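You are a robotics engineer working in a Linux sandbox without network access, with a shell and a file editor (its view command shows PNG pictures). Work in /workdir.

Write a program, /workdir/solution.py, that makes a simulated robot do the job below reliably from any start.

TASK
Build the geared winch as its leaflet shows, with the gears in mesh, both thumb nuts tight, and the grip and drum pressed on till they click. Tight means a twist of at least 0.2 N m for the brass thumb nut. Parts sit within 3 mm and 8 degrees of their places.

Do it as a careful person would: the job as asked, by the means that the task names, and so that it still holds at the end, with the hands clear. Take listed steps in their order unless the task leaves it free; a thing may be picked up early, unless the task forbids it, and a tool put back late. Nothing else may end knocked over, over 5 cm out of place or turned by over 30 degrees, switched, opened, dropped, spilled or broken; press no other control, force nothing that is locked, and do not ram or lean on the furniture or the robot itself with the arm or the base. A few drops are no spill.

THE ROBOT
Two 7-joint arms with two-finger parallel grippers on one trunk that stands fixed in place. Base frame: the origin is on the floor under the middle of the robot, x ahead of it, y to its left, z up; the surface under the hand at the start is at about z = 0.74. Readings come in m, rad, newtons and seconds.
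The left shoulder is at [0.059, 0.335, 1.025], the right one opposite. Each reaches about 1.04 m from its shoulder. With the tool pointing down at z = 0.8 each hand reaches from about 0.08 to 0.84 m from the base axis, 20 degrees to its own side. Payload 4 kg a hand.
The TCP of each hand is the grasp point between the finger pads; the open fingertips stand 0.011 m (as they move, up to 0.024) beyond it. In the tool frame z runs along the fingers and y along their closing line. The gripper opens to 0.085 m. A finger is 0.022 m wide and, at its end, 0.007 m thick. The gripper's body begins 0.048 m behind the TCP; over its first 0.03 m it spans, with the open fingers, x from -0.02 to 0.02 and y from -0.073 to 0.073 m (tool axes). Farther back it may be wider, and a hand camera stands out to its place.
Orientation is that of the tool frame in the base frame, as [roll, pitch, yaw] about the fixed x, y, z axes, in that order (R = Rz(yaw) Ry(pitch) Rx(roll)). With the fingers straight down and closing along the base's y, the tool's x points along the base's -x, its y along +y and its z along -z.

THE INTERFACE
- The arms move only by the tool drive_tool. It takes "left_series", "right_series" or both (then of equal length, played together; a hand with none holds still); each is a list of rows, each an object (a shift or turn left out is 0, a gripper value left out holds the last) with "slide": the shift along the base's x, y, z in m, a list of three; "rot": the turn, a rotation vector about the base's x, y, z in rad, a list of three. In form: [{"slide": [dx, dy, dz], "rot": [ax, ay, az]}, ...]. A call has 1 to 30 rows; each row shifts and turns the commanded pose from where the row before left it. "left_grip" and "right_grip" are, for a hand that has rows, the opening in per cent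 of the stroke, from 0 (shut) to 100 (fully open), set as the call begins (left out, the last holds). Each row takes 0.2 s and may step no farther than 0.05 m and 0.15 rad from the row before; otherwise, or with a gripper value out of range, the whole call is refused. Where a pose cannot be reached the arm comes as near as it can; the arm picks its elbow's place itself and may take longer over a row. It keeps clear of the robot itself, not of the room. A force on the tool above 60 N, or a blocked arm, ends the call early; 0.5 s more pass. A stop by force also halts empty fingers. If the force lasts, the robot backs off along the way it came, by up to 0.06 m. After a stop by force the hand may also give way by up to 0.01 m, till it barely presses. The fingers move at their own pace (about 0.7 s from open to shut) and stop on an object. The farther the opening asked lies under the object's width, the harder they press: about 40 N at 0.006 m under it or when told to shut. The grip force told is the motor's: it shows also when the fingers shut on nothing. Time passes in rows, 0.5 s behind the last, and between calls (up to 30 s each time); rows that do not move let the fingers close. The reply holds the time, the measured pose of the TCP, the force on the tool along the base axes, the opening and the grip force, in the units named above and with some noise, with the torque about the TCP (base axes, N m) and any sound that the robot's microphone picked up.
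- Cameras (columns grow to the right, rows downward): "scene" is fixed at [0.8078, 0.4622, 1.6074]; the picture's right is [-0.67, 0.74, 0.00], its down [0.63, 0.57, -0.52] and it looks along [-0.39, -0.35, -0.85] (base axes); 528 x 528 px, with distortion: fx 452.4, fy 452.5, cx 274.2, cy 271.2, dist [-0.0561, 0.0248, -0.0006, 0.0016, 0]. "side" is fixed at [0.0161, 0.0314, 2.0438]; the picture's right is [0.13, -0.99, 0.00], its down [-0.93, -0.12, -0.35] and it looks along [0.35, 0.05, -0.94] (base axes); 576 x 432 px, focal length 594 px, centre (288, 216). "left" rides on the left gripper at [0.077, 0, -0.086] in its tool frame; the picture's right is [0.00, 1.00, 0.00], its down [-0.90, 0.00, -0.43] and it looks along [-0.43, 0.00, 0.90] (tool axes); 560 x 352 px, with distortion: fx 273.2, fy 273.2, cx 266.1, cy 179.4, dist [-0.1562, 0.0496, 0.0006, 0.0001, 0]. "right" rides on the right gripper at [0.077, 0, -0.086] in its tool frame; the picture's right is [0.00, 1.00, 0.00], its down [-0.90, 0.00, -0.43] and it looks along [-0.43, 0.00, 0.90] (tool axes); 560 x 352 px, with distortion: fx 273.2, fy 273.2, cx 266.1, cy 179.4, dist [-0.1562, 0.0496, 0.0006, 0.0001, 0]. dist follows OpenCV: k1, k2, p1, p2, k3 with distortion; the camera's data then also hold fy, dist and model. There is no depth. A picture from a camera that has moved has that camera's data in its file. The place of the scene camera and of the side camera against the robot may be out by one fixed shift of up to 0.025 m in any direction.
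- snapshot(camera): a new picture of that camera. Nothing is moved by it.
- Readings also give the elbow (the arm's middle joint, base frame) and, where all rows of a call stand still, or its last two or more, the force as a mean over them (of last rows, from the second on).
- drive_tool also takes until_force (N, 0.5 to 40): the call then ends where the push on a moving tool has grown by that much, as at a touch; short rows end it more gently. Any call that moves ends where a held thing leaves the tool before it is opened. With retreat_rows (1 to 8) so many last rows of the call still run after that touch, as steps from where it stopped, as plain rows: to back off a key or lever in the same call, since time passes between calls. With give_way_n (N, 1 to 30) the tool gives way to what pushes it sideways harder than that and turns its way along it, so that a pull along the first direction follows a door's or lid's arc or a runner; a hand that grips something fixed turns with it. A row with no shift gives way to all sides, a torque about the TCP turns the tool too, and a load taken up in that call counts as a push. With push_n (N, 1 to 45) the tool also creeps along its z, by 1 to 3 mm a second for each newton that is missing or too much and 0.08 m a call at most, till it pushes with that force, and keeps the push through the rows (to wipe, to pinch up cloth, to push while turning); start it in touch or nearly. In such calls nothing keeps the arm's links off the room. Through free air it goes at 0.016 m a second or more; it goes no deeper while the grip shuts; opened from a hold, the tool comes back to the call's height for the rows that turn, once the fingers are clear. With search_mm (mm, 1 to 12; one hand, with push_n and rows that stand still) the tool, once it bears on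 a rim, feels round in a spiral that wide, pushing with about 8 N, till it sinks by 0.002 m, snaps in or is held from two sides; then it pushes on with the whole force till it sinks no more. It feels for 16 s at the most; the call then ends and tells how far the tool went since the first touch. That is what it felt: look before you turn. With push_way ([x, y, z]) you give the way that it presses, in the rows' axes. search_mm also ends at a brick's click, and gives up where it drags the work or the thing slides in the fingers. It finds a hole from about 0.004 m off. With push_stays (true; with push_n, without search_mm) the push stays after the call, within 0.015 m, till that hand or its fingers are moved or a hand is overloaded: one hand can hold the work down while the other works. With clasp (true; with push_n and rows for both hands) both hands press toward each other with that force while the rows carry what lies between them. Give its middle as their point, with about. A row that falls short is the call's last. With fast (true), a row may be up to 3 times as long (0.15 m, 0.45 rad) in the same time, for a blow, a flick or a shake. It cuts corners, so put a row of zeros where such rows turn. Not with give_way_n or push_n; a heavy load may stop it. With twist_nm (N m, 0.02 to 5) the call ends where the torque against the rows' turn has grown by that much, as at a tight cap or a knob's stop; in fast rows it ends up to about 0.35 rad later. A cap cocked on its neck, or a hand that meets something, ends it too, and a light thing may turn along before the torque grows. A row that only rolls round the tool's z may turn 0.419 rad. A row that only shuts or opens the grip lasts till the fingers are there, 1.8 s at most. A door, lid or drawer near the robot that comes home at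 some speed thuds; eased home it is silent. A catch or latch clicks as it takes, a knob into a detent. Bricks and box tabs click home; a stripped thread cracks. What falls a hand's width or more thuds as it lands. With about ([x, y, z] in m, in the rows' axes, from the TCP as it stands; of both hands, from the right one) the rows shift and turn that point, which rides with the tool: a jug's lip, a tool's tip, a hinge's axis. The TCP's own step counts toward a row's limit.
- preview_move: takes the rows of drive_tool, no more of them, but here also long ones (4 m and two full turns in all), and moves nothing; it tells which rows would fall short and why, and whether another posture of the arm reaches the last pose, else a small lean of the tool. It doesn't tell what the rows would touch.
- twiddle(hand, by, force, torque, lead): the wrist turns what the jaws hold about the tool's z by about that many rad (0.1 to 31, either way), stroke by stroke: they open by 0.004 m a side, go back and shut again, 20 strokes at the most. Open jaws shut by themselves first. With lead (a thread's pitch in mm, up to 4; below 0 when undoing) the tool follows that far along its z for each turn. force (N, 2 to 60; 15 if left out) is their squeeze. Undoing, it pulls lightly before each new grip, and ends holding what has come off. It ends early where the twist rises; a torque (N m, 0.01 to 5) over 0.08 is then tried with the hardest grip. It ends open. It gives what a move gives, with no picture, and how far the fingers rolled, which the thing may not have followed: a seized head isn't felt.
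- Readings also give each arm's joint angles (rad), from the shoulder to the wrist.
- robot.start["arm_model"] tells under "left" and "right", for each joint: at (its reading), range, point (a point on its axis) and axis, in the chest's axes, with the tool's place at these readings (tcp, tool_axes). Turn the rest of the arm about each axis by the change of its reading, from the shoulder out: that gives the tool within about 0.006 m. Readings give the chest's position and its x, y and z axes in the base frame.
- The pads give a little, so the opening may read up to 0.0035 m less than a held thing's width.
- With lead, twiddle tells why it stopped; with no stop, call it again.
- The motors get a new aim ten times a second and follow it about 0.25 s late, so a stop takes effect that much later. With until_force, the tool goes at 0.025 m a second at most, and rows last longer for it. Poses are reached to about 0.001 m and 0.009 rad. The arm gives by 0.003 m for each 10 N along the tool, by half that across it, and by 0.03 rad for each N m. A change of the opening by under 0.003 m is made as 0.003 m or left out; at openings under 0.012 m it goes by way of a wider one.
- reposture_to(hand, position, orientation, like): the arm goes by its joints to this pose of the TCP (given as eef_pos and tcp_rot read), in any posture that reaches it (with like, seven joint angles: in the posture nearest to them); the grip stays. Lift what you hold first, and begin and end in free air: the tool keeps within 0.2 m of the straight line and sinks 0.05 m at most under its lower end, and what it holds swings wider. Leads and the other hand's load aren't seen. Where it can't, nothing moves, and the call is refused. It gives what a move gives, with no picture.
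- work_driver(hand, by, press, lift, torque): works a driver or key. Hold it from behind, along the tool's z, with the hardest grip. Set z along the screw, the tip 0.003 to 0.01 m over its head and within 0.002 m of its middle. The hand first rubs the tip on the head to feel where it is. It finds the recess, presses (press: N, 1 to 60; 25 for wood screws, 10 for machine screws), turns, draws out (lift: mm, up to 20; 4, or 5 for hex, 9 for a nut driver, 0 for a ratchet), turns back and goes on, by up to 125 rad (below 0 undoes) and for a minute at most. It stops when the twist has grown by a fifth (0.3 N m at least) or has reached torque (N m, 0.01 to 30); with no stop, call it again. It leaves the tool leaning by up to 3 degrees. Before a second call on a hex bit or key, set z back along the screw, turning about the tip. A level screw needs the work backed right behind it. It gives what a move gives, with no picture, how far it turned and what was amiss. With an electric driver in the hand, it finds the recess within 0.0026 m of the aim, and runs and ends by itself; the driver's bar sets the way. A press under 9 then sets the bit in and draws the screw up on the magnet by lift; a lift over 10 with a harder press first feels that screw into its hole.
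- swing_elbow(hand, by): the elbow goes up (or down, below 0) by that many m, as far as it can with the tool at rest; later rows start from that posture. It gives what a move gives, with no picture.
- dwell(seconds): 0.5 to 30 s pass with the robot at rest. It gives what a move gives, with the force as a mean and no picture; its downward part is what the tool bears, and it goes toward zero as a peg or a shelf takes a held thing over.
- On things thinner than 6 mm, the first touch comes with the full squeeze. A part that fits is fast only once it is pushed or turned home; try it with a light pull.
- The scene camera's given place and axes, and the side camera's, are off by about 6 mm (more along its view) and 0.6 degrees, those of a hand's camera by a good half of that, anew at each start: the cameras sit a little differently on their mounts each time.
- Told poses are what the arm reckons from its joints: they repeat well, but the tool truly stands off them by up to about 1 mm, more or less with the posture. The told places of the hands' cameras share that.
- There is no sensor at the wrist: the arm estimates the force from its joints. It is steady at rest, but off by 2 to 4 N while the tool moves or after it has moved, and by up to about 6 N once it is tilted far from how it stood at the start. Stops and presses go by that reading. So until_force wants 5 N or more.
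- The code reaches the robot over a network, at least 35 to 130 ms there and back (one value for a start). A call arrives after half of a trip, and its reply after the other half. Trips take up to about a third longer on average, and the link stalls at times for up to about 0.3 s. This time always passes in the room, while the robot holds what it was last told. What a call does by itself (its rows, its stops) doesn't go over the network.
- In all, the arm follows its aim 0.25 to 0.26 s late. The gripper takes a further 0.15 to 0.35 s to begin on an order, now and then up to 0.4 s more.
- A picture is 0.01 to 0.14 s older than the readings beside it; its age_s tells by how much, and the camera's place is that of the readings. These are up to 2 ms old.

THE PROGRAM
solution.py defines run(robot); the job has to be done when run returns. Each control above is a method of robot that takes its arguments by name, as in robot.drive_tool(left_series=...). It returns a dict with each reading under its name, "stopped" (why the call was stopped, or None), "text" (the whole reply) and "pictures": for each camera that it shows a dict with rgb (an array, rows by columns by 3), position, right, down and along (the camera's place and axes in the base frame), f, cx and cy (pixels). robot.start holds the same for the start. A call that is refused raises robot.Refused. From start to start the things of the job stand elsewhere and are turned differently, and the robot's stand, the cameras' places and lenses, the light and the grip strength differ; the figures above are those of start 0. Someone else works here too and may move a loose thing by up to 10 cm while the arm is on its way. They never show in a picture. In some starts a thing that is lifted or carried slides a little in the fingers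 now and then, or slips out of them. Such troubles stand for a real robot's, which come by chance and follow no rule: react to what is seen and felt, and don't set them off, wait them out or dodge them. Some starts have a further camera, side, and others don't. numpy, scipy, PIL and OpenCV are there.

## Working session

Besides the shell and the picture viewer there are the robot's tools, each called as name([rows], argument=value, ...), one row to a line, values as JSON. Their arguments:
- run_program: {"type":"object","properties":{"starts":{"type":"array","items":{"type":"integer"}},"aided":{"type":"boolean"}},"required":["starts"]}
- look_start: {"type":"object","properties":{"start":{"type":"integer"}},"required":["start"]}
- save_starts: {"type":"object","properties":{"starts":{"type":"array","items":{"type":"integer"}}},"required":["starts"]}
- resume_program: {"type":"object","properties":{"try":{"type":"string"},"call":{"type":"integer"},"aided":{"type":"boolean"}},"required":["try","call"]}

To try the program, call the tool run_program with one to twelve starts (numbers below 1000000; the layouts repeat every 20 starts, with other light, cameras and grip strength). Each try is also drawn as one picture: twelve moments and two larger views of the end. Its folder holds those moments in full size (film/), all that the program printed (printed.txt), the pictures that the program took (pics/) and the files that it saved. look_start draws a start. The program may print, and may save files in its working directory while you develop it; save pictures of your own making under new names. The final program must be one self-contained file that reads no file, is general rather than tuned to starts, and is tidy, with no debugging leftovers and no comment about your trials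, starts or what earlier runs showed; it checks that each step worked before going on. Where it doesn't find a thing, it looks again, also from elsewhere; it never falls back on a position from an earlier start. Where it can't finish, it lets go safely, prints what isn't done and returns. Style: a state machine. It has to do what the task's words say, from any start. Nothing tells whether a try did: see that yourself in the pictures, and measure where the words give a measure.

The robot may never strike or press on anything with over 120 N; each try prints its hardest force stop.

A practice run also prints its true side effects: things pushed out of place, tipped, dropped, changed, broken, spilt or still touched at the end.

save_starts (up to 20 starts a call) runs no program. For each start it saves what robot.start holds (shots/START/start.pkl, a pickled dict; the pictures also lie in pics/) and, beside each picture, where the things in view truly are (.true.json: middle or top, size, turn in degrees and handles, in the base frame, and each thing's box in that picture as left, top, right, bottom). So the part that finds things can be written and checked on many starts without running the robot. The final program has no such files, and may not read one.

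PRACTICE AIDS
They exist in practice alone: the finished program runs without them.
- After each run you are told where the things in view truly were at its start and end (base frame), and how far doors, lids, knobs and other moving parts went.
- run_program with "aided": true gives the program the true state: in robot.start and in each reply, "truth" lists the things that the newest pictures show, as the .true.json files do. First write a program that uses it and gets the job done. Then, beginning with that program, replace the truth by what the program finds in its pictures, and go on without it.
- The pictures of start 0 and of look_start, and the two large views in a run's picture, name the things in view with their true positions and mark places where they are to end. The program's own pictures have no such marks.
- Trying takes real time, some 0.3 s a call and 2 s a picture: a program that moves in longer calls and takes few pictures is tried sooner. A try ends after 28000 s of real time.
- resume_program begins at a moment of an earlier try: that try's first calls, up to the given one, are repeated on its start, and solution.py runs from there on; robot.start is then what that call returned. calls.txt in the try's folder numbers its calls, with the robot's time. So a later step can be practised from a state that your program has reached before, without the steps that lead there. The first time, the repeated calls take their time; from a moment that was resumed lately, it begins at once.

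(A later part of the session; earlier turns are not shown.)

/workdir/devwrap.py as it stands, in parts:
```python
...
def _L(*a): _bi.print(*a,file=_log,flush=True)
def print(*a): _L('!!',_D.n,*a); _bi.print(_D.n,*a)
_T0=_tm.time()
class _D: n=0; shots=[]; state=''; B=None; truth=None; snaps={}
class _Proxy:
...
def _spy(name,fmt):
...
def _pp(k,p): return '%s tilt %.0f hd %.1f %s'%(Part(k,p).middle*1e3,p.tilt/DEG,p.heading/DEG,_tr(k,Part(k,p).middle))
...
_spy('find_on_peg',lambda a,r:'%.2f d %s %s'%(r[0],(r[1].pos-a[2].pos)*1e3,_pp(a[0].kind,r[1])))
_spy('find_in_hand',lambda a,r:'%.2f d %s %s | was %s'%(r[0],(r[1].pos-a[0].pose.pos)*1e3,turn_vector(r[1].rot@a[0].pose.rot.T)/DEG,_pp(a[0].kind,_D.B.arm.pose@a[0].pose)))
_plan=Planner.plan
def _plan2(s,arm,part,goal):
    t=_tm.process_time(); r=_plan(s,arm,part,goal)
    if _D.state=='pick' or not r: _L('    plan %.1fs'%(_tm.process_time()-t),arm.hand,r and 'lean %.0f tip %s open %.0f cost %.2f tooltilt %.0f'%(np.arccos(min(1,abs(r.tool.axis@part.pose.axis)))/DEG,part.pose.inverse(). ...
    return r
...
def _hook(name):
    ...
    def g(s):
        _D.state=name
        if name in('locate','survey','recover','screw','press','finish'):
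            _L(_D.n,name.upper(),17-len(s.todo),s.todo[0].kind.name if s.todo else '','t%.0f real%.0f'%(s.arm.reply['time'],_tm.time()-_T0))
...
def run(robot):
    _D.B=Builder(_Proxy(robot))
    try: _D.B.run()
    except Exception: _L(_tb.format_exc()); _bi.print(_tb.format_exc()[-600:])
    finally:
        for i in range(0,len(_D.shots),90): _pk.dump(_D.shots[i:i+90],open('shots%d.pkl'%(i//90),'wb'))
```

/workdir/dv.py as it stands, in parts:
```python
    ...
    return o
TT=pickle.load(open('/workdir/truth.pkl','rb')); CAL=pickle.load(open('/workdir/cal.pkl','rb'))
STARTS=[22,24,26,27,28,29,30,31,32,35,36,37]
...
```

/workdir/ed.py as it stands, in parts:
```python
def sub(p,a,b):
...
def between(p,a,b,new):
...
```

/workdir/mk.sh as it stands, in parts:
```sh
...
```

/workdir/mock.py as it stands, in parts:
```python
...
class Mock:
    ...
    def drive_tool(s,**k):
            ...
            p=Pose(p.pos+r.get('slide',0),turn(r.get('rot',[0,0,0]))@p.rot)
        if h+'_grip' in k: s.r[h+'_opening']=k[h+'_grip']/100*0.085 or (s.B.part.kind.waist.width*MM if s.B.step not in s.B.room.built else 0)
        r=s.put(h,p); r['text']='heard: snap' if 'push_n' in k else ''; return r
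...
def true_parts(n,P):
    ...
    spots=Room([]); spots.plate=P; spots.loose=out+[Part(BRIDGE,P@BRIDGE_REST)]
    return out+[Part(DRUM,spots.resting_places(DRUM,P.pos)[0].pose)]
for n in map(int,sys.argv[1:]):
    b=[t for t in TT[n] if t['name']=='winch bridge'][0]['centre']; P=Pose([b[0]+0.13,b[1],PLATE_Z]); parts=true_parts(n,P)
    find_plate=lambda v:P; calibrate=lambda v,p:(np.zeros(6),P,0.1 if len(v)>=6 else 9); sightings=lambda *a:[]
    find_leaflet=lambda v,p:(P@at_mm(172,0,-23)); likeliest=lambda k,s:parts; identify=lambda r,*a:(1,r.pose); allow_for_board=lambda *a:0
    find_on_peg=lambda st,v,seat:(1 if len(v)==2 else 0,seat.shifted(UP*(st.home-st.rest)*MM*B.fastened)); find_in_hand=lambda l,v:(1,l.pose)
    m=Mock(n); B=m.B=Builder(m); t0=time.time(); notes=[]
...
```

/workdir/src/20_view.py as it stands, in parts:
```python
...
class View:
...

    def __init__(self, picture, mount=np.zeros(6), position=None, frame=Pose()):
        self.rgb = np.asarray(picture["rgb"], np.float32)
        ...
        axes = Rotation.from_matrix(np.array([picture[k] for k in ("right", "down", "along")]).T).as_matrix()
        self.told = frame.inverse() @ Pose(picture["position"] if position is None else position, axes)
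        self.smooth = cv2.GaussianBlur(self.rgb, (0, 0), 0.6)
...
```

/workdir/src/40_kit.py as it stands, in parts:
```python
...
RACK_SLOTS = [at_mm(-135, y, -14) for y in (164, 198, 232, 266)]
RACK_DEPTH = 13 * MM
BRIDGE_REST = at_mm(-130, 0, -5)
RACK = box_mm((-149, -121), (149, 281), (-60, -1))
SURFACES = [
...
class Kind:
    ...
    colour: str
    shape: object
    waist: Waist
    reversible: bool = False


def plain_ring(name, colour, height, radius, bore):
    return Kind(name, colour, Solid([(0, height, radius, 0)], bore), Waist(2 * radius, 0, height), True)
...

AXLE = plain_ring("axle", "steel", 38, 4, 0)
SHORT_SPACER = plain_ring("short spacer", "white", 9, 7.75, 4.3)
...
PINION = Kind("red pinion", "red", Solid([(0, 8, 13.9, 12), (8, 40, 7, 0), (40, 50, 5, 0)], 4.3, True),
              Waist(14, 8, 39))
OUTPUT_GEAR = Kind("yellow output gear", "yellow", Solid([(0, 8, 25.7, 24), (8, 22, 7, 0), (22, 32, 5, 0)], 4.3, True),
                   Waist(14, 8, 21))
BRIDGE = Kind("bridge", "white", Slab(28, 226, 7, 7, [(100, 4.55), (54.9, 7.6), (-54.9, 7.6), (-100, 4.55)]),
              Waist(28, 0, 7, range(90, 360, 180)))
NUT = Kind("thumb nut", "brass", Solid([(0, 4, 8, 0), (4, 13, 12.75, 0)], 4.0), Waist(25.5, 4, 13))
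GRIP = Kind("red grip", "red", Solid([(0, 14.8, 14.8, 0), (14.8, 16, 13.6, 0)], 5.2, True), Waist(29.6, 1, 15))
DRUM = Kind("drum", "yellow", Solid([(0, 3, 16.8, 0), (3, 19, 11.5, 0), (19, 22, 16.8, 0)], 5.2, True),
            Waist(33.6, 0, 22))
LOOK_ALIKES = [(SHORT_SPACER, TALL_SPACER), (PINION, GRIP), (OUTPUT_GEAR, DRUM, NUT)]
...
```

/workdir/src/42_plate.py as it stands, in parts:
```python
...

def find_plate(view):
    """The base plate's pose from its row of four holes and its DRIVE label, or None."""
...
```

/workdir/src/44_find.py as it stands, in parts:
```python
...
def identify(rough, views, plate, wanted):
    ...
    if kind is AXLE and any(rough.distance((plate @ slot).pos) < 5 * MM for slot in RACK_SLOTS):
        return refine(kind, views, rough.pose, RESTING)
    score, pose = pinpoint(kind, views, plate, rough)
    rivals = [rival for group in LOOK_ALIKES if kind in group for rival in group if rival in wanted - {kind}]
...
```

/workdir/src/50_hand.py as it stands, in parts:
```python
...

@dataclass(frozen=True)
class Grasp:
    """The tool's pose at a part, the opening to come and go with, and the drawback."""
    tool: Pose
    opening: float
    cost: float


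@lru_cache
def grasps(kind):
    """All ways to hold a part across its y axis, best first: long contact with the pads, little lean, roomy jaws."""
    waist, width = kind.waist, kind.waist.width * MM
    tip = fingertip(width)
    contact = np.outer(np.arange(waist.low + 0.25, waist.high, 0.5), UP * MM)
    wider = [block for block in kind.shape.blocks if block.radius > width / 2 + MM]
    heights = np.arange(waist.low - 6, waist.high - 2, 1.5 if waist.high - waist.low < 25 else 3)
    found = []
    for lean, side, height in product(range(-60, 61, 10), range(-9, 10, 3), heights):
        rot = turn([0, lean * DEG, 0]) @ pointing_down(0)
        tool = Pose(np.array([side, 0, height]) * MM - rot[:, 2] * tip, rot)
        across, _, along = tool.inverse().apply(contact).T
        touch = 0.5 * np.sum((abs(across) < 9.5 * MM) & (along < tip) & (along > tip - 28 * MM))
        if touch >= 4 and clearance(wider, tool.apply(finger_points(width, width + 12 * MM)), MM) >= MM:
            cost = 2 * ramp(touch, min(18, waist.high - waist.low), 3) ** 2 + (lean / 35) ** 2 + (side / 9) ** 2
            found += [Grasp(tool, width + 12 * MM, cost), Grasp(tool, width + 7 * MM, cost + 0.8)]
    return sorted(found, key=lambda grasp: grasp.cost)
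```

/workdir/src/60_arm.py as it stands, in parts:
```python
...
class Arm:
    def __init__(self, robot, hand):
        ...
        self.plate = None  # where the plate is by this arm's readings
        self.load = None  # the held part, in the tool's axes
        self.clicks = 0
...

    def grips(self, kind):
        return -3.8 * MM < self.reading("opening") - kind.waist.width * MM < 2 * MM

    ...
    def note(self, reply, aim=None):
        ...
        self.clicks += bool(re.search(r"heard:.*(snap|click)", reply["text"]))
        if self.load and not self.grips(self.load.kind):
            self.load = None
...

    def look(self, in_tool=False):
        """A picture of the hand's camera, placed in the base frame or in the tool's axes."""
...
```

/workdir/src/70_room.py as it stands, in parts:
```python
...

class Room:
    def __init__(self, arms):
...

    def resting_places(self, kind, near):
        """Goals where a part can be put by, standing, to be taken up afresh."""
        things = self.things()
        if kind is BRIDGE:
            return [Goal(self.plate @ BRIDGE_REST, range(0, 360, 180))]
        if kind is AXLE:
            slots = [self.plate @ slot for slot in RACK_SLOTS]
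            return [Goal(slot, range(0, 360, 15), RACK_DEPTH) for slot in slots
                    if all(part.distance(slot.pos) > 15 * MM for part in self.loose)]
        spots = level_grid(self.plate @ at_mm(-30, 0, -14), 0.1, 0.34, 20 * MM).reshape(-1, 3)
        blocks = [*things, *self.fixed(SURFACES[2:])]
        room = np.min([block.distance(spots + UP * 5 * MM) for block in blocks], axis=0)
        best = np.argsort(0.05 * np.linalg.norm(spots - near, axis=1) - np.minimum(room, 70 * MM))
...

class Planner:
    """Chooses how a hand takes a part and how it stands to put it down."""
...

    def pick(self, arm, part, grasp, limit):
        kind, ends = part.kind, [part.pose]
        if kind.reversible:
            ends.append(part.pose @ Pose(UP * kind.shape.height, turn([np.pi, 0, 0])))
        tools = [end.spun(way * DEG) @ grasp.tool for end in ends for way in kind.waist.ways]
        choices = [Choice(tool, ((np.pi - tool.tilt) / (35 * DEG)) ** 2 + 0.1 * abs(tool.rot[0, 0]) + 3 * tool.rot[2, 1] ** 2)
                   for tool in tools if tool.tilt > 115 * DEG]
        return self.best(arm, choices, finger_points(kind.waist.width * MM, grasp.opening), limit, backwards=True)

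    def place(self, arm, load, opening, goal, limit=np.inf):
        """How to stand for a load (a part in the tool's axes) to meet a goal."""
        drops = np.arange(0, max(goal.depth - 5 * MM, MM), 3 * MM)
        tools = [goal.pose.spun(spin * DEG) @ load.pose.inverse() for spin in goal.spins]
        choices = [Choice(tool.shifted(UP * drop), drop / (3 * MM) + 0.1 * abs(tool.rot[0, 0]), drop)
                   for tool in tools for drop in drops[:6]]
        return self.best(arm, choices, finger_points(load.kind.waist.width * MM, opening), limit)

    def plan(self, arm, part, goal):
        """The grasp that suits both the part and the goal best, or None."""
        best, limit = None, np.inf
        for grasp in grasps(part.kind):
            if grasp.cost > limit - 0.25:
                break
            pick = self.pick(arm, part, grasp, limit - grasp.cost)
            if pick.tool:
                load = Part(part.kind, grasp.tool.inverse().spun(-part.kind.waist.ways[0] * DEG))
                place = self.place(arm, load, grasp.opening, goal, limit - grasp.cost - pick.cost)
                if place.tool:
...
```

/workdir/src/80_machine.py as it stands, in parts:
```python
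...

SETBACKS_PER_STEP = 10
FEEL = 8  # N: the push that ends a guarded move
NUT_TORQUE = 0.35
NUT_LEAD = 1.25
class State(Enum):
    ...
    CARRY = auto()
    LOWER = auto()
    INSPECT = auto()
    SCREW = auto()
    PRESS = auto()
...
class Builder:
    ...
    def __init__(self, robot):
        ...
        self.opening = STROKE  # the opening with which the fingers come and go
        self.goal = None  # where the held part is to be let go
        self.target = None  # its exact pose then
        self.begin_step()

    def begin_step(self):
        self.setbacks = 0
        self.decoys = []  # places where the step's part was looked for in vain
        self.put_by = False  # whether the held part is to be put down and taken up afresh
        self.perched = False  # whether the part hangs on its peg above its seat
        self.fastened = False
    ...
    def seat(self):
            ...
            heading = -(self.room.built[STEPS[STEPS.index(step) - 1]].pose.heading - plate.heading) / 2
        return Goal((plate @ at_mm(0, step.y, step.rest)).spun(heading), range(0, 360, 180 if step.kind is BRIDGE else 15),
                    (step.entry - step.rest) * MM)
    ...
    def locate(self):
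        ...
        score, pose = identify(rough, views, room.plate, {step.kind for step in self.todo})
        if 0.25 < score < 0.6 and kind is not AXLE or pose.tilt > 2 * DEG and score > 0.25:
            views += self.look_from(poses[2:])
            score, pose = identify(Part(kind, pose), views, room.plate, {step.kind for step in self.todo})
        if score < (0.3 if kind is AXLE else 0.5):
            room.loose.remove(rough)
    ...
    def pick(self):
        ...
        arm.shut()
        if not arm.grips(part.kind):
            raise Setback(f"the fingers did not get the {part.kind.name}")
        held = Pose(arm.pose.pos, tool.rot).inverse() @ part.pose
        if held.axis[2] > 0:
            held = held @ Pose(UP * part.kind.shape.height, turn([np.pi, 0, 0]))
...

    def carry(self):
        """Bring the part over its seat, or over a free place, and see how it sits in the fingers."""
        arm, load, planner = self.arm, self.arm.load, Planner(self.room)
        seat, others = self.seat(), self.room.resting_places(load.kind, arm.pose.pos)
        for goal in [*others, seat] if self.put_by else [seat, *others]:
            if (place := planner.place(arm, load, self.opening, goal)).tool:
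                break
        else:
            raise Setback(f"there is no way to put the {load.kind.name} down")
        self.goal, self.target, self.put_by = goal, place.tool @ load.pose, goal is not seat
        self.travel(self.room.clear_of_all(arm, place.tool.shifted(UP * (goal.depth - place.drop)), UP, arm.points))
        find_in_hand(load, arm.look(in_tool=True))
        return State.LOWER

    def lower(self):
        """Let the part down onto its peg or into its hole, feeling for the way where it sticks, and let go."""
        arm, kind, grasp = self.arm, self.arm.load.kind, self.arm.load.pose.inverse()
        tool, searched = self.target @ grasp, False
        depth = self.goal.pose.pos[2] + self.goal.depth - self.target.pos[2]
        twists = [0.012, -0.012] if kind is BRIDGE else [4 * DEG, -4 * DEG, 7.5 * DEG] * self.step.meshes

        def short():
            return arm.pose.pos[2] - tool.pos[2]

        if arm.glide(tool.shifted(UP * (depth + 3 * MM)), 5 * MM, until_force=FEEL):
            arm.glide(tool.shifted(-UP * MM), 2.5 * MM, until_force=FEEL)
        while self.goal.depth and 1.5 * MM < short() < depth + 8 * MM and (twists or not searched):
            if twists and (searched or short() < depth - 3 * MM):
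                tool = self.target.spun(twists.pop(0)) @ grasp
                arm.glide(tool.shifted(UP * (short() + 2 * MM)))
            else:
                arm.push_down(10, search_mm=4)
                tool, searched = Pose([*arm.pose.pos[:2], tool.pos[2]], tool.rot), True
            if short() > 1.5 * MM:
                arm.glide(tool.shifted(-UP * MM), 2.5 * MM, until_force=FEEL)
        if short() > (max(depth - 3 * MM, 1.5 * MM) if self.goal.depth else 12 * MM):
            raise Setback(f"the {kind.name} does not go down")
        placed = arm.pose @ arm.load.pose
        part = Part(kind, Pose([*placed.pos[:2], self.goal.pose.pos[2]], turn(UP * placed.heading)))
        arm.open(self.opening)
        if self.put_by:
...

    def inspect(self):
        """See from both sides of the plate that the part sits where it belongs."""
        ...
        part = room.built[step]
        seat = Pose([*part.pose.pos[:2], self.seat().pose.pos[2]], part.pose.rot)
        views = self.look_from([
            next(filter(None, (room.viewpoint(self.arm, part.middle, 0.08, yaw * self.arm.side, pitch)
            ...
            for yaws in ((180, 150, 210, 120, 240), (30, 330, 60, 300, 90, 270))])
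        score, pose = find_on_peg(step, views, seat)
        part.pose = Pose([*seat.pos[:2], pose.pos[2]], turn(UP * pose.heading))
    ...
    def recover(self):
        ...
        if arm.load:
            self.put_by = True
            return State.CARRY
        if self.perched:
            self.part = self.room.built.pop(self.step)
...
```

```bash
cd /workdir; cp -r src src_bak1; cat > e1.py <<'EOF'
exec(open('/workdir/ed.py').read())
# ---- kit
sub(K,'RACK_DEPTH = 13 * MM\n','RACK_DEPTH = 13 * MM\nRACKED_AXLE = Solid([(13, 37.2, 4, 0), (37.2, 38, 3.3, 0)])  # what shows of it\n')
sub(K,'''    shape: object
    waist: Waist
''','''    shape: object
    waists: list
''')
between(K,'def plain_ring','AXLE = plain_ring','''WHEEL_RIM = Waist(51.1, 0, 8)


def plain_ring(name, colour, height, radius, bore):
    return Kind(name, colour, Solid([(0, height, radius, 0)], bore), [Waist(2 * radius, 0, height)], True)


def double_gear(colour):
    return Kind(colour + " double gear", colour, Solid([(0, 8, 25.7, 24), (8, 17, 13.9, 12)], 4.3),
                [Waist(26.9, 8, 17, range(15, 360, 30)), WHEEL_RIM])


''')
sub(K,'Waist(14, 8, 39))','[Waist(14, 8, 39)])')
sub(K,'Waist(14, 8, 21))','[Waist(14, 8, 21), WHEEL_RIM])')
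sub(K,'Waist(28, 0, 7, range(90, 360, 180)))','[Waist(28, 0, 7, range(90, 360, 180))])')
sub(K,'Waist(25.5, 4, 13))','[Waist(25.5, 4, 13)])')
sub(K,'Waist(29.6, 1, 15))','[Waist(29.6, 1, 15)])')
sub(K,'Waist(33.6, 0, 22))','[Waist(33.6, 0, 22)])')
# ---- plate
sub('src/42_plate.py','def find_plate(view):','''def hole_is_open(views, place):
    grid = level_grid(Pose(place), 12 * MM, 12 * MM, MM)
    return np.mean([hole_likeness(view, grid)[9:16, 9:16].max() for view in views]) > 0.3


def find_plate(view):''')
sub(F,'''        return refine(kind, views, rough.pose, RESTING)
''','''        taken = hole_is_open(views, rough.pose.pos + UP * RACK_DEPTH)
        return float(not taken), fit(RACKED_AXLE, views, rough.pose, RESTING)[0]
''')
open(C,'w').write('''

def find_on_peg(step, views, seat, highest):
    """(score, pose) of a step's part at its seat, or up to so far above it."""
    if step.kind is AXLE:
        return float(not hole_is_open(views, seat.pos - UP * step.rest * MM)), seat
    heights = np.arange((step.home - step.rest - 1) * MM, highest, MM)
    spread = level_grid(Pose(), 0.8 * MM, 0.8 * MM, 0.8 * MM).reshape(-1, 3)
    _, pose = best_shift(step.kind, views, seat, np.concatenate([spread + UP * height for height in heights]))
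    return refine(step.kind, views, pose, np.array([0.3 * MM, 0.3 * MM, MM, 0.005, 0.005, 0.2]))
''')
# ---- hand
between(H,'@dataclass(frozen=True)\nclass Grasp',None,'''@dataclass(frozen=True)
class Grasp:
    """The tool's pose at a part, the waist between its jaws, the opening to come and go with, and the drawback."""
    tool: Pose
    waist: Waist
    opening: float
    cost: float

    @property
    def fingers(self):
        return finger_points(self.waist.width * MM, self.opening)


@dataclass(eq=False)
class Load(Part):
    """A held part; its pose is in the tool's axes."""
    grasp: Grasp


def grasps_at(shape, waist, leans, drawback):
    """Ways to hold a waist across the y axis; good ones have long contact with the pads, little lean and roomy jaws."""
    width, length = waist.width * MM, waist.high - waist.low
    tip = fingertip(width)
    contact = np.outer(np.arange(waist.low + 0.25, waist.high, 0.5), UP * MM)
    wider = [block for block in shape.blocks if block.radius > width / 2 + MM]
    for lean, side, depth in product(leans, range(-9, 10, 3), np.arange(length + 6, 2, -1.5 if length < 25 else -3)):
        rot = turn([0, lean * DEG, 0]) @ pointing_down(0)
        height = waist.high - depth if abs(lean) <= 90 else waist.low + depth
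        tool = Pose(np.array([side, 0, height]) * MM - rot[:, 2] * tip, rot)
        across, _, along = tool.inverse().apply(contact).T
        touch = 0.5 * np.sum((abs(across) < 9.5 * MM) & (along < tip) & (along > tip - 28 * MM))
        if touch >= 4 and clearance(wider, tool.apply(finger_points(width, width + 12 * MM)), MM) >= MM:
            cost = drawback + 2 * ramp(touch, min(18, length), 3) ** 2 + (lean / 35) ** 2 + (side / 9) ** 2
            yield from (Grasp(tool, waist, width + 12 * MM, cost), Grasp(tool, waist, width + 7 * MM, cost + 0.8))


@lru_cache
def grasps(kind, most_lean):
    """All ways to hold a part that lean no more than so many degrees off its axis, best first."""
    leans = range(-most_lean, most_lean + 1, 10)
    found = [grasp for rank, waist in enumerate(kind.waists) for grasp in grasps_at(kind.shape, waist, leans, 3 * rank)]
    return sorted(found, key=lambda grasp: grasp.cost)
''')
# ---- arm
sub(A,"self.load = None  # the held part, in the tool's axes","self.load = None")
sub(A,'''    def grips(self, kind):
        return -3.8 * MM < self.reading("opening") - kind.waist.width * MM < 2 * MM''','''    def grips(self, waist):
        return -3.8 * MM < self.reading("opening") - waist.width * MM < 2 * MM''')
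sub(A,'not self.grips(self.load.kind)','not self.grips(self.load.grasp.waist)')
between(A,'    def look(self, in_tool',None,'''    def look(self):
        self.drive([{}], self.aim)
        picture = self.robot.snapshot(camera=self.hand)["pictures"][self.hand]
        return View(picture, self.mount, self.pose.apply(CAMERA_ON_TOOL))
''')
V='src/20_view.py'
sub(V,', position=None, frame=Pose()):',', position=None):')
sub(V,'frame.inverse() @ Pose(picture','Pose(picture')
# ---- room
between(R,'@dataclass(frozen=True)\nclass Goal','class Room:','''@dataclass(frozen=True)
class Choice:
    """A tool pose to work at, its drawback, and how far above its rest a part is let go there."""
    tool: Pose = None
    cost: float = np.inf
    drop: float = 0.0


@dataclass(frozen=True)
class Seat:
    """A part's pose at rest, the spins about its axis (degrees) that do as well, and its depth on a peg or in a hole."""
    pose: Pose
    spins: range
    depth: float = 0.0

    def choices(self, load):
        drops = np.arange(0, max(self.depth - 5 * MM, MM), 3 * MM)[:6]
        tools = [self.pose.spun(spin * DEG) @ load.pose.inverse() for spin in self.spins]
        return [Choice(tool.shifted(UP * drop), drop / (3 * MM) + 0.1 * abs(tool.rot[0, 0]), drop)
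                for tool in tools for drop in drops]


@dataclass(frozen=True)
class Spot:
    """A free place on the board, where a part is set down as nearly upright as the grasp allows."""
    point: np.ndarray

    def choices(self, load):
        for pitch in range(-60, 61, 10):
            rot = pointing_down(0) @ turn([0, pitch * DEG, 0])
            held = Part(load.kind, Pose(rot=rot) @ load.pose)
            tool = Pose(-np.array([*held.middle[:2], held.pose.apply(load.kind.shape.hull)[:, 2].min()]), rot)
            for yaw in range(0, 360, 30):
                yield Choice(Pose(self.point).spun(yaw * DEG) @ tool, held.pose.tilt / (8 * DEG) + abs(pitch) / 60)


''')
between(R,'    def resting_places','class Planner:','''    def resting_places(self, kind, near):
        """Places where a part can be put by, to be taken up afresh; the roomiest first."""
        if kind is BRIDGE:
            return [Seat(self.plate @ BRIDGE_REST, range(0, 360, 180))]
        spots = level_grid(self.plate @ at_mm(-30, 0, -14), 0.1, 0.34, 20 * MM).reshape(-1, 3)
        blocks = [*self.things(), *self.fixed(SURFACES[2:])]
        room = np.min([block.distance(spots + UP * 5 * MM) for block in blocks], axis=0)
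        best = np.argsort(0.05 * np.linalg.norm(spots - near, axis=1) - np.minimum(room, 70 * MM))
        return [Spot(spot) for spot in spots[best[:9:4]]]


''')
between(R,'    def pick(self, arm, part, grasp, limit):',None,'''    def pick(self, arm, part, grasp, limit):
        kind, ends = part.kind, [part.pose]
        if kind.reversible:
            ends.append(part.pose @ Pose(UP * kind.shape.height, turn([np.pi, 0, 0])))
        tools = [end.spun(way * DEG) @ grasp.tool for end in ends for way in grasp.waist.ways]
        choices = [Choice(tool, ((np.pi - tool.tilt) / (35 * DEG)) ** 2 + 0.1 * abs(tool.rot[0, 0]) + 3 * tool.rot[2, 1] ** 2)
                   for tool in tools if tool.tilt > 115 * DEG]
        return self.best(arm, choices, grasp.fingers, limit, backwards=True)

    def place(self, arm, load, goal, limit=np.inf):
        return self.best(arm, goal.choices(load), load.grasp.fingers, limit)

    def plan(self, arm, part, goal):
        """The grasp that suits both the part and the goal best, or None."""
        best, limit = None, np.inf
        for grasp in grasps(part.kind, 60 if isinstance(goal, Seat) or part.kind.reversible else 180):
            if grasp.cost > limit - 0.25:
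                break
            pick = self.pick(arm, part, grasp, limit - grasp.cost)
            if pick.tool:
                load = Load(part.kind, grasp.tool.inverse().spun(-grasp.waist.ways[0] * DEG), grasp)
                place = self.place(arm, load, goal, limit - grasp.cost - pick.cost)
                if place.tool:
                    limit = grasp.cost + pick.cost + place.cost
                    best = Grasp(pick.tool, grasp.waist, grasp.opening, limit)
        return best
''')
# ---- machine
sub(M,'    LOWER = auto()\n','    LOWER = auto()\n    PUT_BY = auto()\n')
sub(M,'''        self.goal = None  # where the held part is to be let go
        self.target = None  # its exact pose then
''','''        self.place = None  # how the hand is to stand when it lets go over the seat
        self.let_go = 0.0  # how far above its rest the part was let go
''')
sub(M,'''        self.put_by = False  # whether the held part is to be put down and taken up afresh
''','')
sub(M,'return Goal((plate @','return Seat((plate @')
sub(M,'''        if 0.25 < score < 0.6 and kind is not AXLE or pose.tilt''','''        if 0.25 < score < 0.6 or pose.tilt''')
sub(M,'if score < (0.3 if kind is AXLE else 0.5):','if score < 0.5:')
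sub(M,'if not arm.grips(part.kind):','if not arm.grips(grasp.waist):')
sub(M,'if held.axis[2] > 0:','if part.kind.reversible and held.axis[2] > 0:')
sub(M,'''        self.put_by = False
        arm.load = Part(part.kind, Pose(held.pos * [1, 0, 1], held.rot))''','''        arm.load = Load(part.kind, Pose(held.pos * [1, 0, 1], held.rot), grasp)''')
between(M,'    def carry(self):','    def inspect(self):','''    def carry(self):
        """Bring the part over its seat, if the grasp allows that."""
        arm, seat = self.arm, self.seat()
        self.place = Planner(self.room).place(arm, arm.load, seat)
        if self.place.tool is None:
            return State.PUT_BY
        self.travel(self.room.clear_of_all(arm, self.place.tool.shifted(UP * (seat.depth - self.place.drop)), UP, arm.points))
        return State.LOWER

    def lower(self):
        """Let the part down onto its peg or into its hole, feeling for the way where it sticks, and let go."""
        arm, load, seat = self.arm, self.arm.load, self.seat()
        tool, depth, searched = self.place.tool, seat.depth - self.place.drop, False
        twists = [0.012, -0.012] if load.kind is BRIDGE else [4 * DEG, -4 * DEG, 7.5 * DEG] * self.step.meshes

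        def short():
            return arm.pose.pos[2] - tool.pos[2]

        if arm.glide(tool.shifted(UP * (depth + 3 * MM)), 5 * MM, until_force=FEEL):
            arm.glide(tool.shifted(-UP * MM), 2.5 * MM, until_force=FEEL)
        while 1.5 * MM < short() < depth + 12 * MM and (twists or not searched):
            if twists and (searched or short() < depth - 3 * MM):
                tool = (Pose(tool.pos, self.place.tool.rot) @ load.pose).spun(twists.pop(0)) @ load.pose.inverse()
                arm.glide(tool.shifted(UP * (short() + 2 * MM)))
            else:
                arm.push_down(10, search_mm=4)
                tool, searched = Pose([*arm.pose.pos[:2], tool.pos[2]], tool.rot), True
            if short() > 1.5 * MM:
                arm.glide(tool.shifted(-UP * MM), 2.5 * MM, until_force=FEEL)
        if short() > max(depth - 3 * MM, 1.5 * MM):
            raise Setback(f"the {load.kind.name} does not go down")
        self.let_go = short() + self.place.drop
        self.room.built[self.step] = Part(load.kind, Pose(seat.pose.pos, turn(UP * (arm.pose @ load.pose).heading)))
        arm.open(self.opening)
        self.withdraw()
        return State.INSPECT

    def put_by(self):
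        """Set the part down in a free place, to take it up afresh."""
        arm, load, planner = self.arm, self.arm.load, Planner(self.room)
        choices = [planner.place(arm, load, goal) for goal in self.room.resting_places(load.kind, arm.pose.pos)]
        tool = min(choices, key=lambda choice: choice.cost).tool
        if tool is None:
            raise Setback(f"there is no way to put the {load.kind.name} down")
        self.travel(self.room.clear_of_all(arm, tool, UP, arm.points))
        if arm.glide(tool.shifted(UP * 10 * MM), 5 * MM, until_force=FEEL):
            arm.glide(tool.shifted(-UP * 2 * MM), 1.5 * MM, until_force=6)
        self.room.loose.append(Part(load.kind, tool @ load.pose))
        arm.open(self.opening)
        self.withdraw()
        self.put_downs += 1
        if self.put_downs > PUT_DOWNS_PER_STEP:
            return State.FINISH
        return State.LOCATE

''')
sub(M,'SETBACKS_PER_STEP = 10\n','SETBACKS_PER_STEP = 10\nPUT_DOWNS_PER_STEP = 8\n')
sub(M,'''        self.setbacks = 0
        self.decoys''','''        self.setbacks = self.put_downs = 0
        self.decoys''')
sub(M,'''        self.put_downs += 1
        if self.put_downs > PUT_DOWNS_PER_STEP:
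            return State.FINISH
        return State.LOCATE
''','''        self.put_downs += 1
        return State.LOCATE if self.put_downs <= PUT_DOWNS_PER_STEP else State.FINISH
''')
sub(M,'''        seat = Pose([*part.pose.pos[:2], self.seat().pose.pos[2]], part.pose.rot)
''','''        seat = Pose(self.seat().pose.pos, part.pose.rot)
''')
sub(M,'find_on_peg(step, views, seat)','find_on_peg(step, views, seat, self.let_go + 2 * MM)')
sub(M,'''            self.put_by = True
            return State.CARRY
''','''            return State.PUT_BY
''')
EOF
python e1.py; ./mk.sh; grep -n "Goal\|\.waist\b" src/*.py | head -30; cat mm.sh
```

```text
src/50_hand.py:53:        return finger_points(self.waist.width * MM, self.opening)
src/60_arm.py:47:        if self.load and not self.grips(self.load.grasp.waist):
src/70_room.py:169:        tools = [end.spun(way * DEG) @ grasp.tool for end in ends for way in grasp.waist.ways]
src/70_room.py:185:                load = Load(part.kind, grasp.tool.inverse().spun(-grasp.waist.ways[0] * DEG), grasp)
src/70_room.py:189:                    best = Grasp(pick.tool, grasp.waist, grasp.opening, limit)
src/80_machine.py:238:        if not arm.grips(grasp.waist):
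cd /workdir; python mock.py 0 1 2 3 4 5 6 7 8 9 > /tmp/a0 2>&1 & python mock.py 10 11 12 13 14 15 16 17 18 19 > /tmp/a1 2>&1; wait; cat /tmp/a0 /tmp/a1 | grep -v "winch is built" | grep -v "\[\]$" | cut -c1-260
```

```bash
cd /workdir; cat > e2.py <<'EOF'
exec(open('/workdir/ed.py').read())
between(M,'    def lower(self):','        if short() > max(depth','''    def lower(self):
        """Let the part down onto its peg or into its hole, feeling for the way where it sticks, and let go."""
        arm, load, seat = self.arm, self.arm.load, self.seat()
        target, depth = self.place.tool @ load.pose, seat.depth - self.place.drop
        twists = [0.012, -0.012] if load.kind is BRIDGE else [4 * DEG, -4 * DEG, 7.5 * DEG] * self.step.meshes
        twist, searched = 0.0, False

        def tool(height):
            return target.spun(twist).shifted(UP * height) @ load.pose.inverse()

        def short():
            return (arm.pose @ load.pose).pos[2] - target.pos[2]

        if arm.glide(tool(depth + 3 * MM), 5 * MM, until_force=FEEL):
            arm.glide(tool(-MM), 2.5 * MM, until_force=FEEL)
        while 1.5 * MM < short() < depth + 12 * MM and (twists or not searched):
            if twists and (searched or short() < depth - 3 * MM):
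                twist = twists.pop(0)
                arm.glide(tool(short() + 2 * MM))
            else:
                arm.push_down(10, search_mm=4)
                target, searched = Pose([*(arm.pose @ load.pose).pos[:2], target.pos[2]], target.rot), True
            if short() > 1.5 * MM:
                arm.glide(tool(-MM), 2.5 * MM, until_force=FEEL)
''')
W='devwrap.py'
between(W,"_spy('find_in_hand'","_plan=Planner.plan",'''_fop=find_on_peg
def find_on_peg(step,views,seat,highest):
    r=_fop(step,views,seat,highest)
    T=[t for t in _D.truth or [] if step.kind.name.split()[-1] in t['name'] and np.linalg.norm((t['centre']-seat.pos)[:2])<.004]
    if T and _D.override:
        z=T[0]['centre'][2]-step.kind.shape.height/2-PLATE_Z
        if (r[0]<.25 or (r[1].pos[2]-PLATE_Z>(step.home+4)*MM and (_D.B.fastened or not step.fastening))) and z<(step.home+2 if _D.B.fastened or not step.fastening else 50)*MM:
            print('FALSE ALARM',step.kind.name,r[0],r[1].pos-seat.pos); return 1,Pose([*seat.pos[:2],z+PLATE_Z],seat.rot)
    return r
''')
sub(W,"part.kind.waist.width","r.waist.width")
sub(W,"truth=None; snaps={}","truth=None; override=True; drops=set(); rng=np.random.default_rng(1)")
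between(W,"        r=f(s)\n","        return r\n    setattr",'''        k=17-len(s.todo)
        if name=='lower' and 'truth' in s.robot.start:
            s.arm.look(); _L('    in hand',_pp(s.arm.load.kind,s.arm.pose@s.arm.load.pose))
        if name=='carry' and k in _D.drops:
            _D.drops.remove(k); a=s.arm; way=(s.seat().pose.pos-a.aim.pos)*[1,1,0]; fr=_D.rng.uniform(.1,.8)
            g=s.room.clear_of_all(a,a.aim.shifted(way*fr),UP,a.points); a.glide(g); _L('FORCED DROP',fr,g.pos*1e3)
            a.glide(g.shifted(unit(way)*.03),10*MM,**{a.hand+'_grip':(a.load.grasp.waist.width+5)/.85})
        r=f(s)
        if name=='lower': _L('    lower end let_go %.1f drop %.0f'%(s.let_go*1e3,s.place.drop*1e3))
''')
sub(W,"if name in('locate','survey','recover','screw','press','finish'):","if name in('locate','survey','recover','screw','press','finish','put_by'):")
sub(W,"    _D.B=Builder(_Proxy(robot))\n",'''    _D.B=Builder(_Proxy(robot))
    if 'truth' in robot.start:
        T=np.array([t['centre'][:2] for t in robot.start['truth']]); lay=max(_LAY,key=lambda n:sum(np.linalg.norm(T-c,axis=1).min()<.002 for c in _LAY[n])/len(_LAY[n]))
        _D.drops=set(_DROPS.get(lay,())); _D.rng=np.random.default_rng(lay+_SEED); _L('layout',lay,_D.drops)
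''')
import pickle
TT=pickle.load(open('truth.pkl','rb'))
open('devlay.py','w').write('_LAY=%r\n'%{n:[t['centre'][:2] for t in TT[n] if 'axle' not in t['name']] for n in range(20)})
open('devcfg.py','w').write('_SEED=0\n_DROPS={3:(1,4,6,8,10,13,15),5:(2,5,7,9,12,14,16),13:(0,6,7,9,11,13,16),18:(3,6,8,9,12,14,15),19:(1,7,8,9,12,13,15,16)}\n')
sub('mock.py','s.B.part.kind.waist.width*MM','s.B.opening-(0.012 if round(s.B.opening*1e3-12,1) in [w.width for w in s.B.part.kind.waists] else 0.007)')
sub('mock.py','spots.resting_places(DRUM,P.pos)[0].pose','Pose(spots.resting_places(DRUM,P.pos)[0].point)')
sub('mock.py','lambda st,v,seat:','lambda st,v,seat,h:')
EOF
python e2.py; ./mk.sh devwrap.py devlay.py devcfg.py; time bash mm.sh
```

```text
1 t858 {'r': 152, 'd': 382, 's': 100} 34s ['yellow  r c2.3 lean30 tilt14 0s']
3 t847 {'r': 151, 'd': 374, 's': 98} 31s ['short s l c1.9 lean10 tilt10 1s']
4 t869 {'r': 156, 'd': 385, 's': 104} 35s ['green d r c2.0 lean20 tilt6 0s', 'pillar l c5.4 lean50 tilt40 2s']
7 t859 {'r': 154, 'd': 379, 's': 102} 32s ['tall sp l c5.2 lean30 tilt60 2s', 'yellow  r c2.2 lean30 tilt10 0s']
8 t860 {'r': 153, 'd': 378, 's': 102} 29s ['green d r c1.9 lean20 tilt5 0s']
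9 t885 {'r': 157, 'd': 383, 's': 104} 38s ['short s l c1.8 lean10 tilt10 1s', 'pillar l c5.8 lean30 tilt60 4s']
10 t880 {'r': 154, 'd': 370, 's': 100} 35s ['pillar r c4.2 lean50 tilt40 1s']
11 t896 {'r': 158, 'd': 378, 's': 102} 30s ['thumb n l c3.8 lean50 tilt40 1s']
12 t903 {'r': 157, 'd': 387, 's': 106} 32s ['short s l c7.0 lean30 tilt60 2s', 'blue do r c1.9 lean20 tilt6 0s', 'yellow  r c1.6 lean20 tilt6 0s']
16 t881 {'r': 161, 'd': 384, 's': 104} 33s ['short s l c7.9 lean60 tilt30 1s']
18 t839 {'r': 149, 'd': 368, 's': 98} 41s ['short s l c1.4 lean0 tilt0 1s']
real	5m52.735s
user	11m32.360s
sys	0m1.917s
```

```bash
cd /workdir; cat > t_flip.py <<'EOF'
import sys; sys.argv=sys.argv[:1]
exec(open('/workdir/mock.py').read())
n=3; b=[t for t in TT[n] if t['name']=='winch bridge'][0]['centre']; P=Pose([b[0]+0.13,b[1],PLATE_Z]); print(P.pos)
m=Mock(n); B=m.B=Builder(m); B.room.plate=P; B.room.leaflet=P@at_mm(172,0,-23)
for a in B.arms: a.plate=P; m.put(a.hand,a.home); a.reply=dict(m.r); a.aim=a.home
for kind,tilt in ((PINION,101),(OUTPUT_GEAR,139),(GREEN_GEAR,180),(GREEN_GEAR,143),(NUT,180),(NUT,40),(GRIP,180),(GRIP,90),(DRUM,180),(DRUM,90),(AXLE,90)):
  for bear in (0,100):
    rot=turn(UP*bear*DEG)@turn([0,tilt*DEG,0]); c=P.apply([-0.04,0.22,0]); pose=Pose([*c[:2],BOARD_Z-(kind.shape.hull@rot[2]).min()],rot)
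    part=B.part=Part(kind,pose); B.room.loose=[part]; B.todo=[s for s in STEPS if s.kind is kind]; B.room.built={STEPS[STEPS.index(B.step)-1]:Part(PINION,P@at_mm(0,B.step.y+36.6,0))} if B.step.meshes else {}
    t=time.time()
    try:
        a,g=B.choose_grasp(); load=Load(kind,g.tool.inverse()@pose,g); pl=Planner(B.room,part); s=pl.place(a,load,B.seat()) if pose.tilt<2.2 else Choice()
        if s.tool is None: s=min((pl.place(a,load,x) for x in B.room.resting_places(kind,c)),key=lambda c:c.cost); w='spot'
        else: w='seat'
        print(kind.name,tilt,bear,a.hand,'w',g.waist.width,'lean %.0f tooltilt %.0f cost %.1f'%(np.arccos(-g.tool.axis@pose.axis)/DEG,180-g.tool.tilt/DEG,g.cost),w,'-> tilt %.0f tool %.0f'%((s.tool@load.pose).tilt/DEG,180-s.tool.tilt/DEG),'%.1fs'%(time.time()-t),flush=True)
    except Setback as e: print(kind.name,tilt,bear,e,'%.1fs'%(time.time()-t))
EOF
timeout 550 python t_flip.py
```

```text
[0.445 0.015 0.763]
red pinion 101 0 left w 14 lean 60 tooltilt 43 cost 6.7 seat -> tilt 0 tool 60 0.5s
red pinion 101 100 left w 14 lean 60 tooltilt 41 cost 4.9 seat -> tilt 0 tool 60 0.4s
yellow output gear 139 0 left w 14 lean 100 tooltilt 39 cost 16.8 spot -> tilt 40 tool 60 3.4s
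yellow output gear 139 100 left w 51.1 lean 80 tooltilt 60 cost 16.0 spot -> tilt 30 tool 50 3.4s
green double gear 180 0 left w 51.1 lean 120 tooltilt 60 cost 27.5 spot -> tilt 70 tool 50 4.4s
green double gear 180 100 left w 51.1 lean 120 tooltilt 60 cost 27.5 spot -> tilt 70 tool 50 4.0s
green double gear 143 0 left w 51.1 lean 100 tooltilt 45 cost 19.0 spot -> tilt 40 tool 60 2.6s
green double gear 143 100 left w 51.1 lean 80 tooltilt 64 cost 16.3 spot -> tilt 30 tool 50 2.6s
thumb nut 180 0 left w 25.5 lean 160 tooltilt 20 cost 37.4 spot -> tilt 110 tool 50 4.1s
thumb nut 180 100 left w 25.5 lean 160 tooltilt 20 cost 37.4 spot -> tilt 110 tool 50 4.0s
thumb nut 40 0 left w 25.5 lean 20 tooltilt 20 cost 0.9 seat -> tilt 0 tool 20 0.1s
thumb nut 40 100 left w 25.5 lean 20 tooltilt 20 cost 0.8 seat -> tilt 0 tool 20 0.1s
red grip 180 0 left w 29.6 lean 120 tooltilt 60 cost 25.0 spot -> tilt 70 tool 50 5.3s
red grip 180 100 left w 29.6 lean 120 tooltilt 60 cost 25.0 spot -> tilt 70 tool 50 5.1s
red grip 90 0 left w 29.6 lean 50 tooltilt 40 cost 3.5 seat -> tilt 0 tool 50 0.6s
red grip 90 100 left w 29.6 lean 50 tooltilt 40 cost 3.5 seat -> tilt 0 tool 50 0.6s
drum 180 0 left w 33.6 lean 120 tooltilt 60 cost 24.6 spot -> tilt 70 tool 50 9.1s
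drum 180 100 left w 33.6 lean 120 tooltilt 60 cost 24.6 spot -> tilt 70 tool 50 8.5s
drum 90 0 left w 33.6 lean 50 tooltilt 40 cost 3.6 seat -> tilt 0 tool 50 0.7s
drum 90 100 left w 33.6 lean 40 tooltilt 50 cost 3.5 seat -> tilt 0 tool 40 0.7s
axle 90 0 left w 8 lean 60 tooltilt 30 cost 5.7 seat -> tilt 0 tool 60 2.3s
axle 90 100 left w 8 lean 60 tooltilt 30 cost 5.7 seat -> tilt 0 tool 60 2.3s
```

```bash
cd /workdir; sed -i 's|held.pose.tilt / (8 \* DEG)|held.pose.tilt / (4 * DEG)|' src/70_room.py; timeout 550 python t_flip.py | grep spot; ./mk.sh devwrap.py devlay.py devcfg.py
```

```text
yellow output gear 139 0 left w 14 lean 100 tooltilt 39 cost 21.8 spot -> tilt 40 tool 60 4.6s
yellow output gear 139 100 left w 51.1 lean 80 tooltilt 60 cost 19.7 spot -> tilt 30 tool 50 4.5s
green double gear 180 0 left w 51.1 lean 120 tooltilt 60 cost 36.2 spot -> tilt 70 tool 50 5.8s
green double gear 180 100 left w 51.1 lean 120 tooltilt 60 cost 36.2 spot -> tilt 70 tool 50 5.3s
green double gear 143 0 left w 51.1 lean 100 tooltilt 45 cost 24.0 spot -> tilt 40 tool 60 3.9s
green double gear 143 100 left w 51.1 lean 80 tooltilt 64 cost 20.1 spot -> tilt 30 tool 50 3.9s
thumb nut 180 0 left w 25.5 lean 160 tooltilt 20 cost 51.1 spot -> tilt 110 tool 50 4.2s
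thumb nut 180 100 left w 25.5 lean 160 tooltilt 20 cost 51.1 spot -> tilt 110 tool 50 4.1s
red grip 180 0 left w 29.6 lean 120 tooltilt 60 cost 33.7 spot -> tilt 70 tool 50 6.9s
red grip 180 100 left w 29.6 lean 120 tooltilt 60 cost 33.7 spot -> tilt 70 tool 50 6.8s
drum 180 0 left w 33.6 lean 120 tooltilt 60 cost 33.3 spot -> tilt 70 tool 50 11.6s
drum 180 100 left w 33.6 lean 120 tooltilt 60 cost 33.3 spot -> tilt 70 tool 50 11.1s
```

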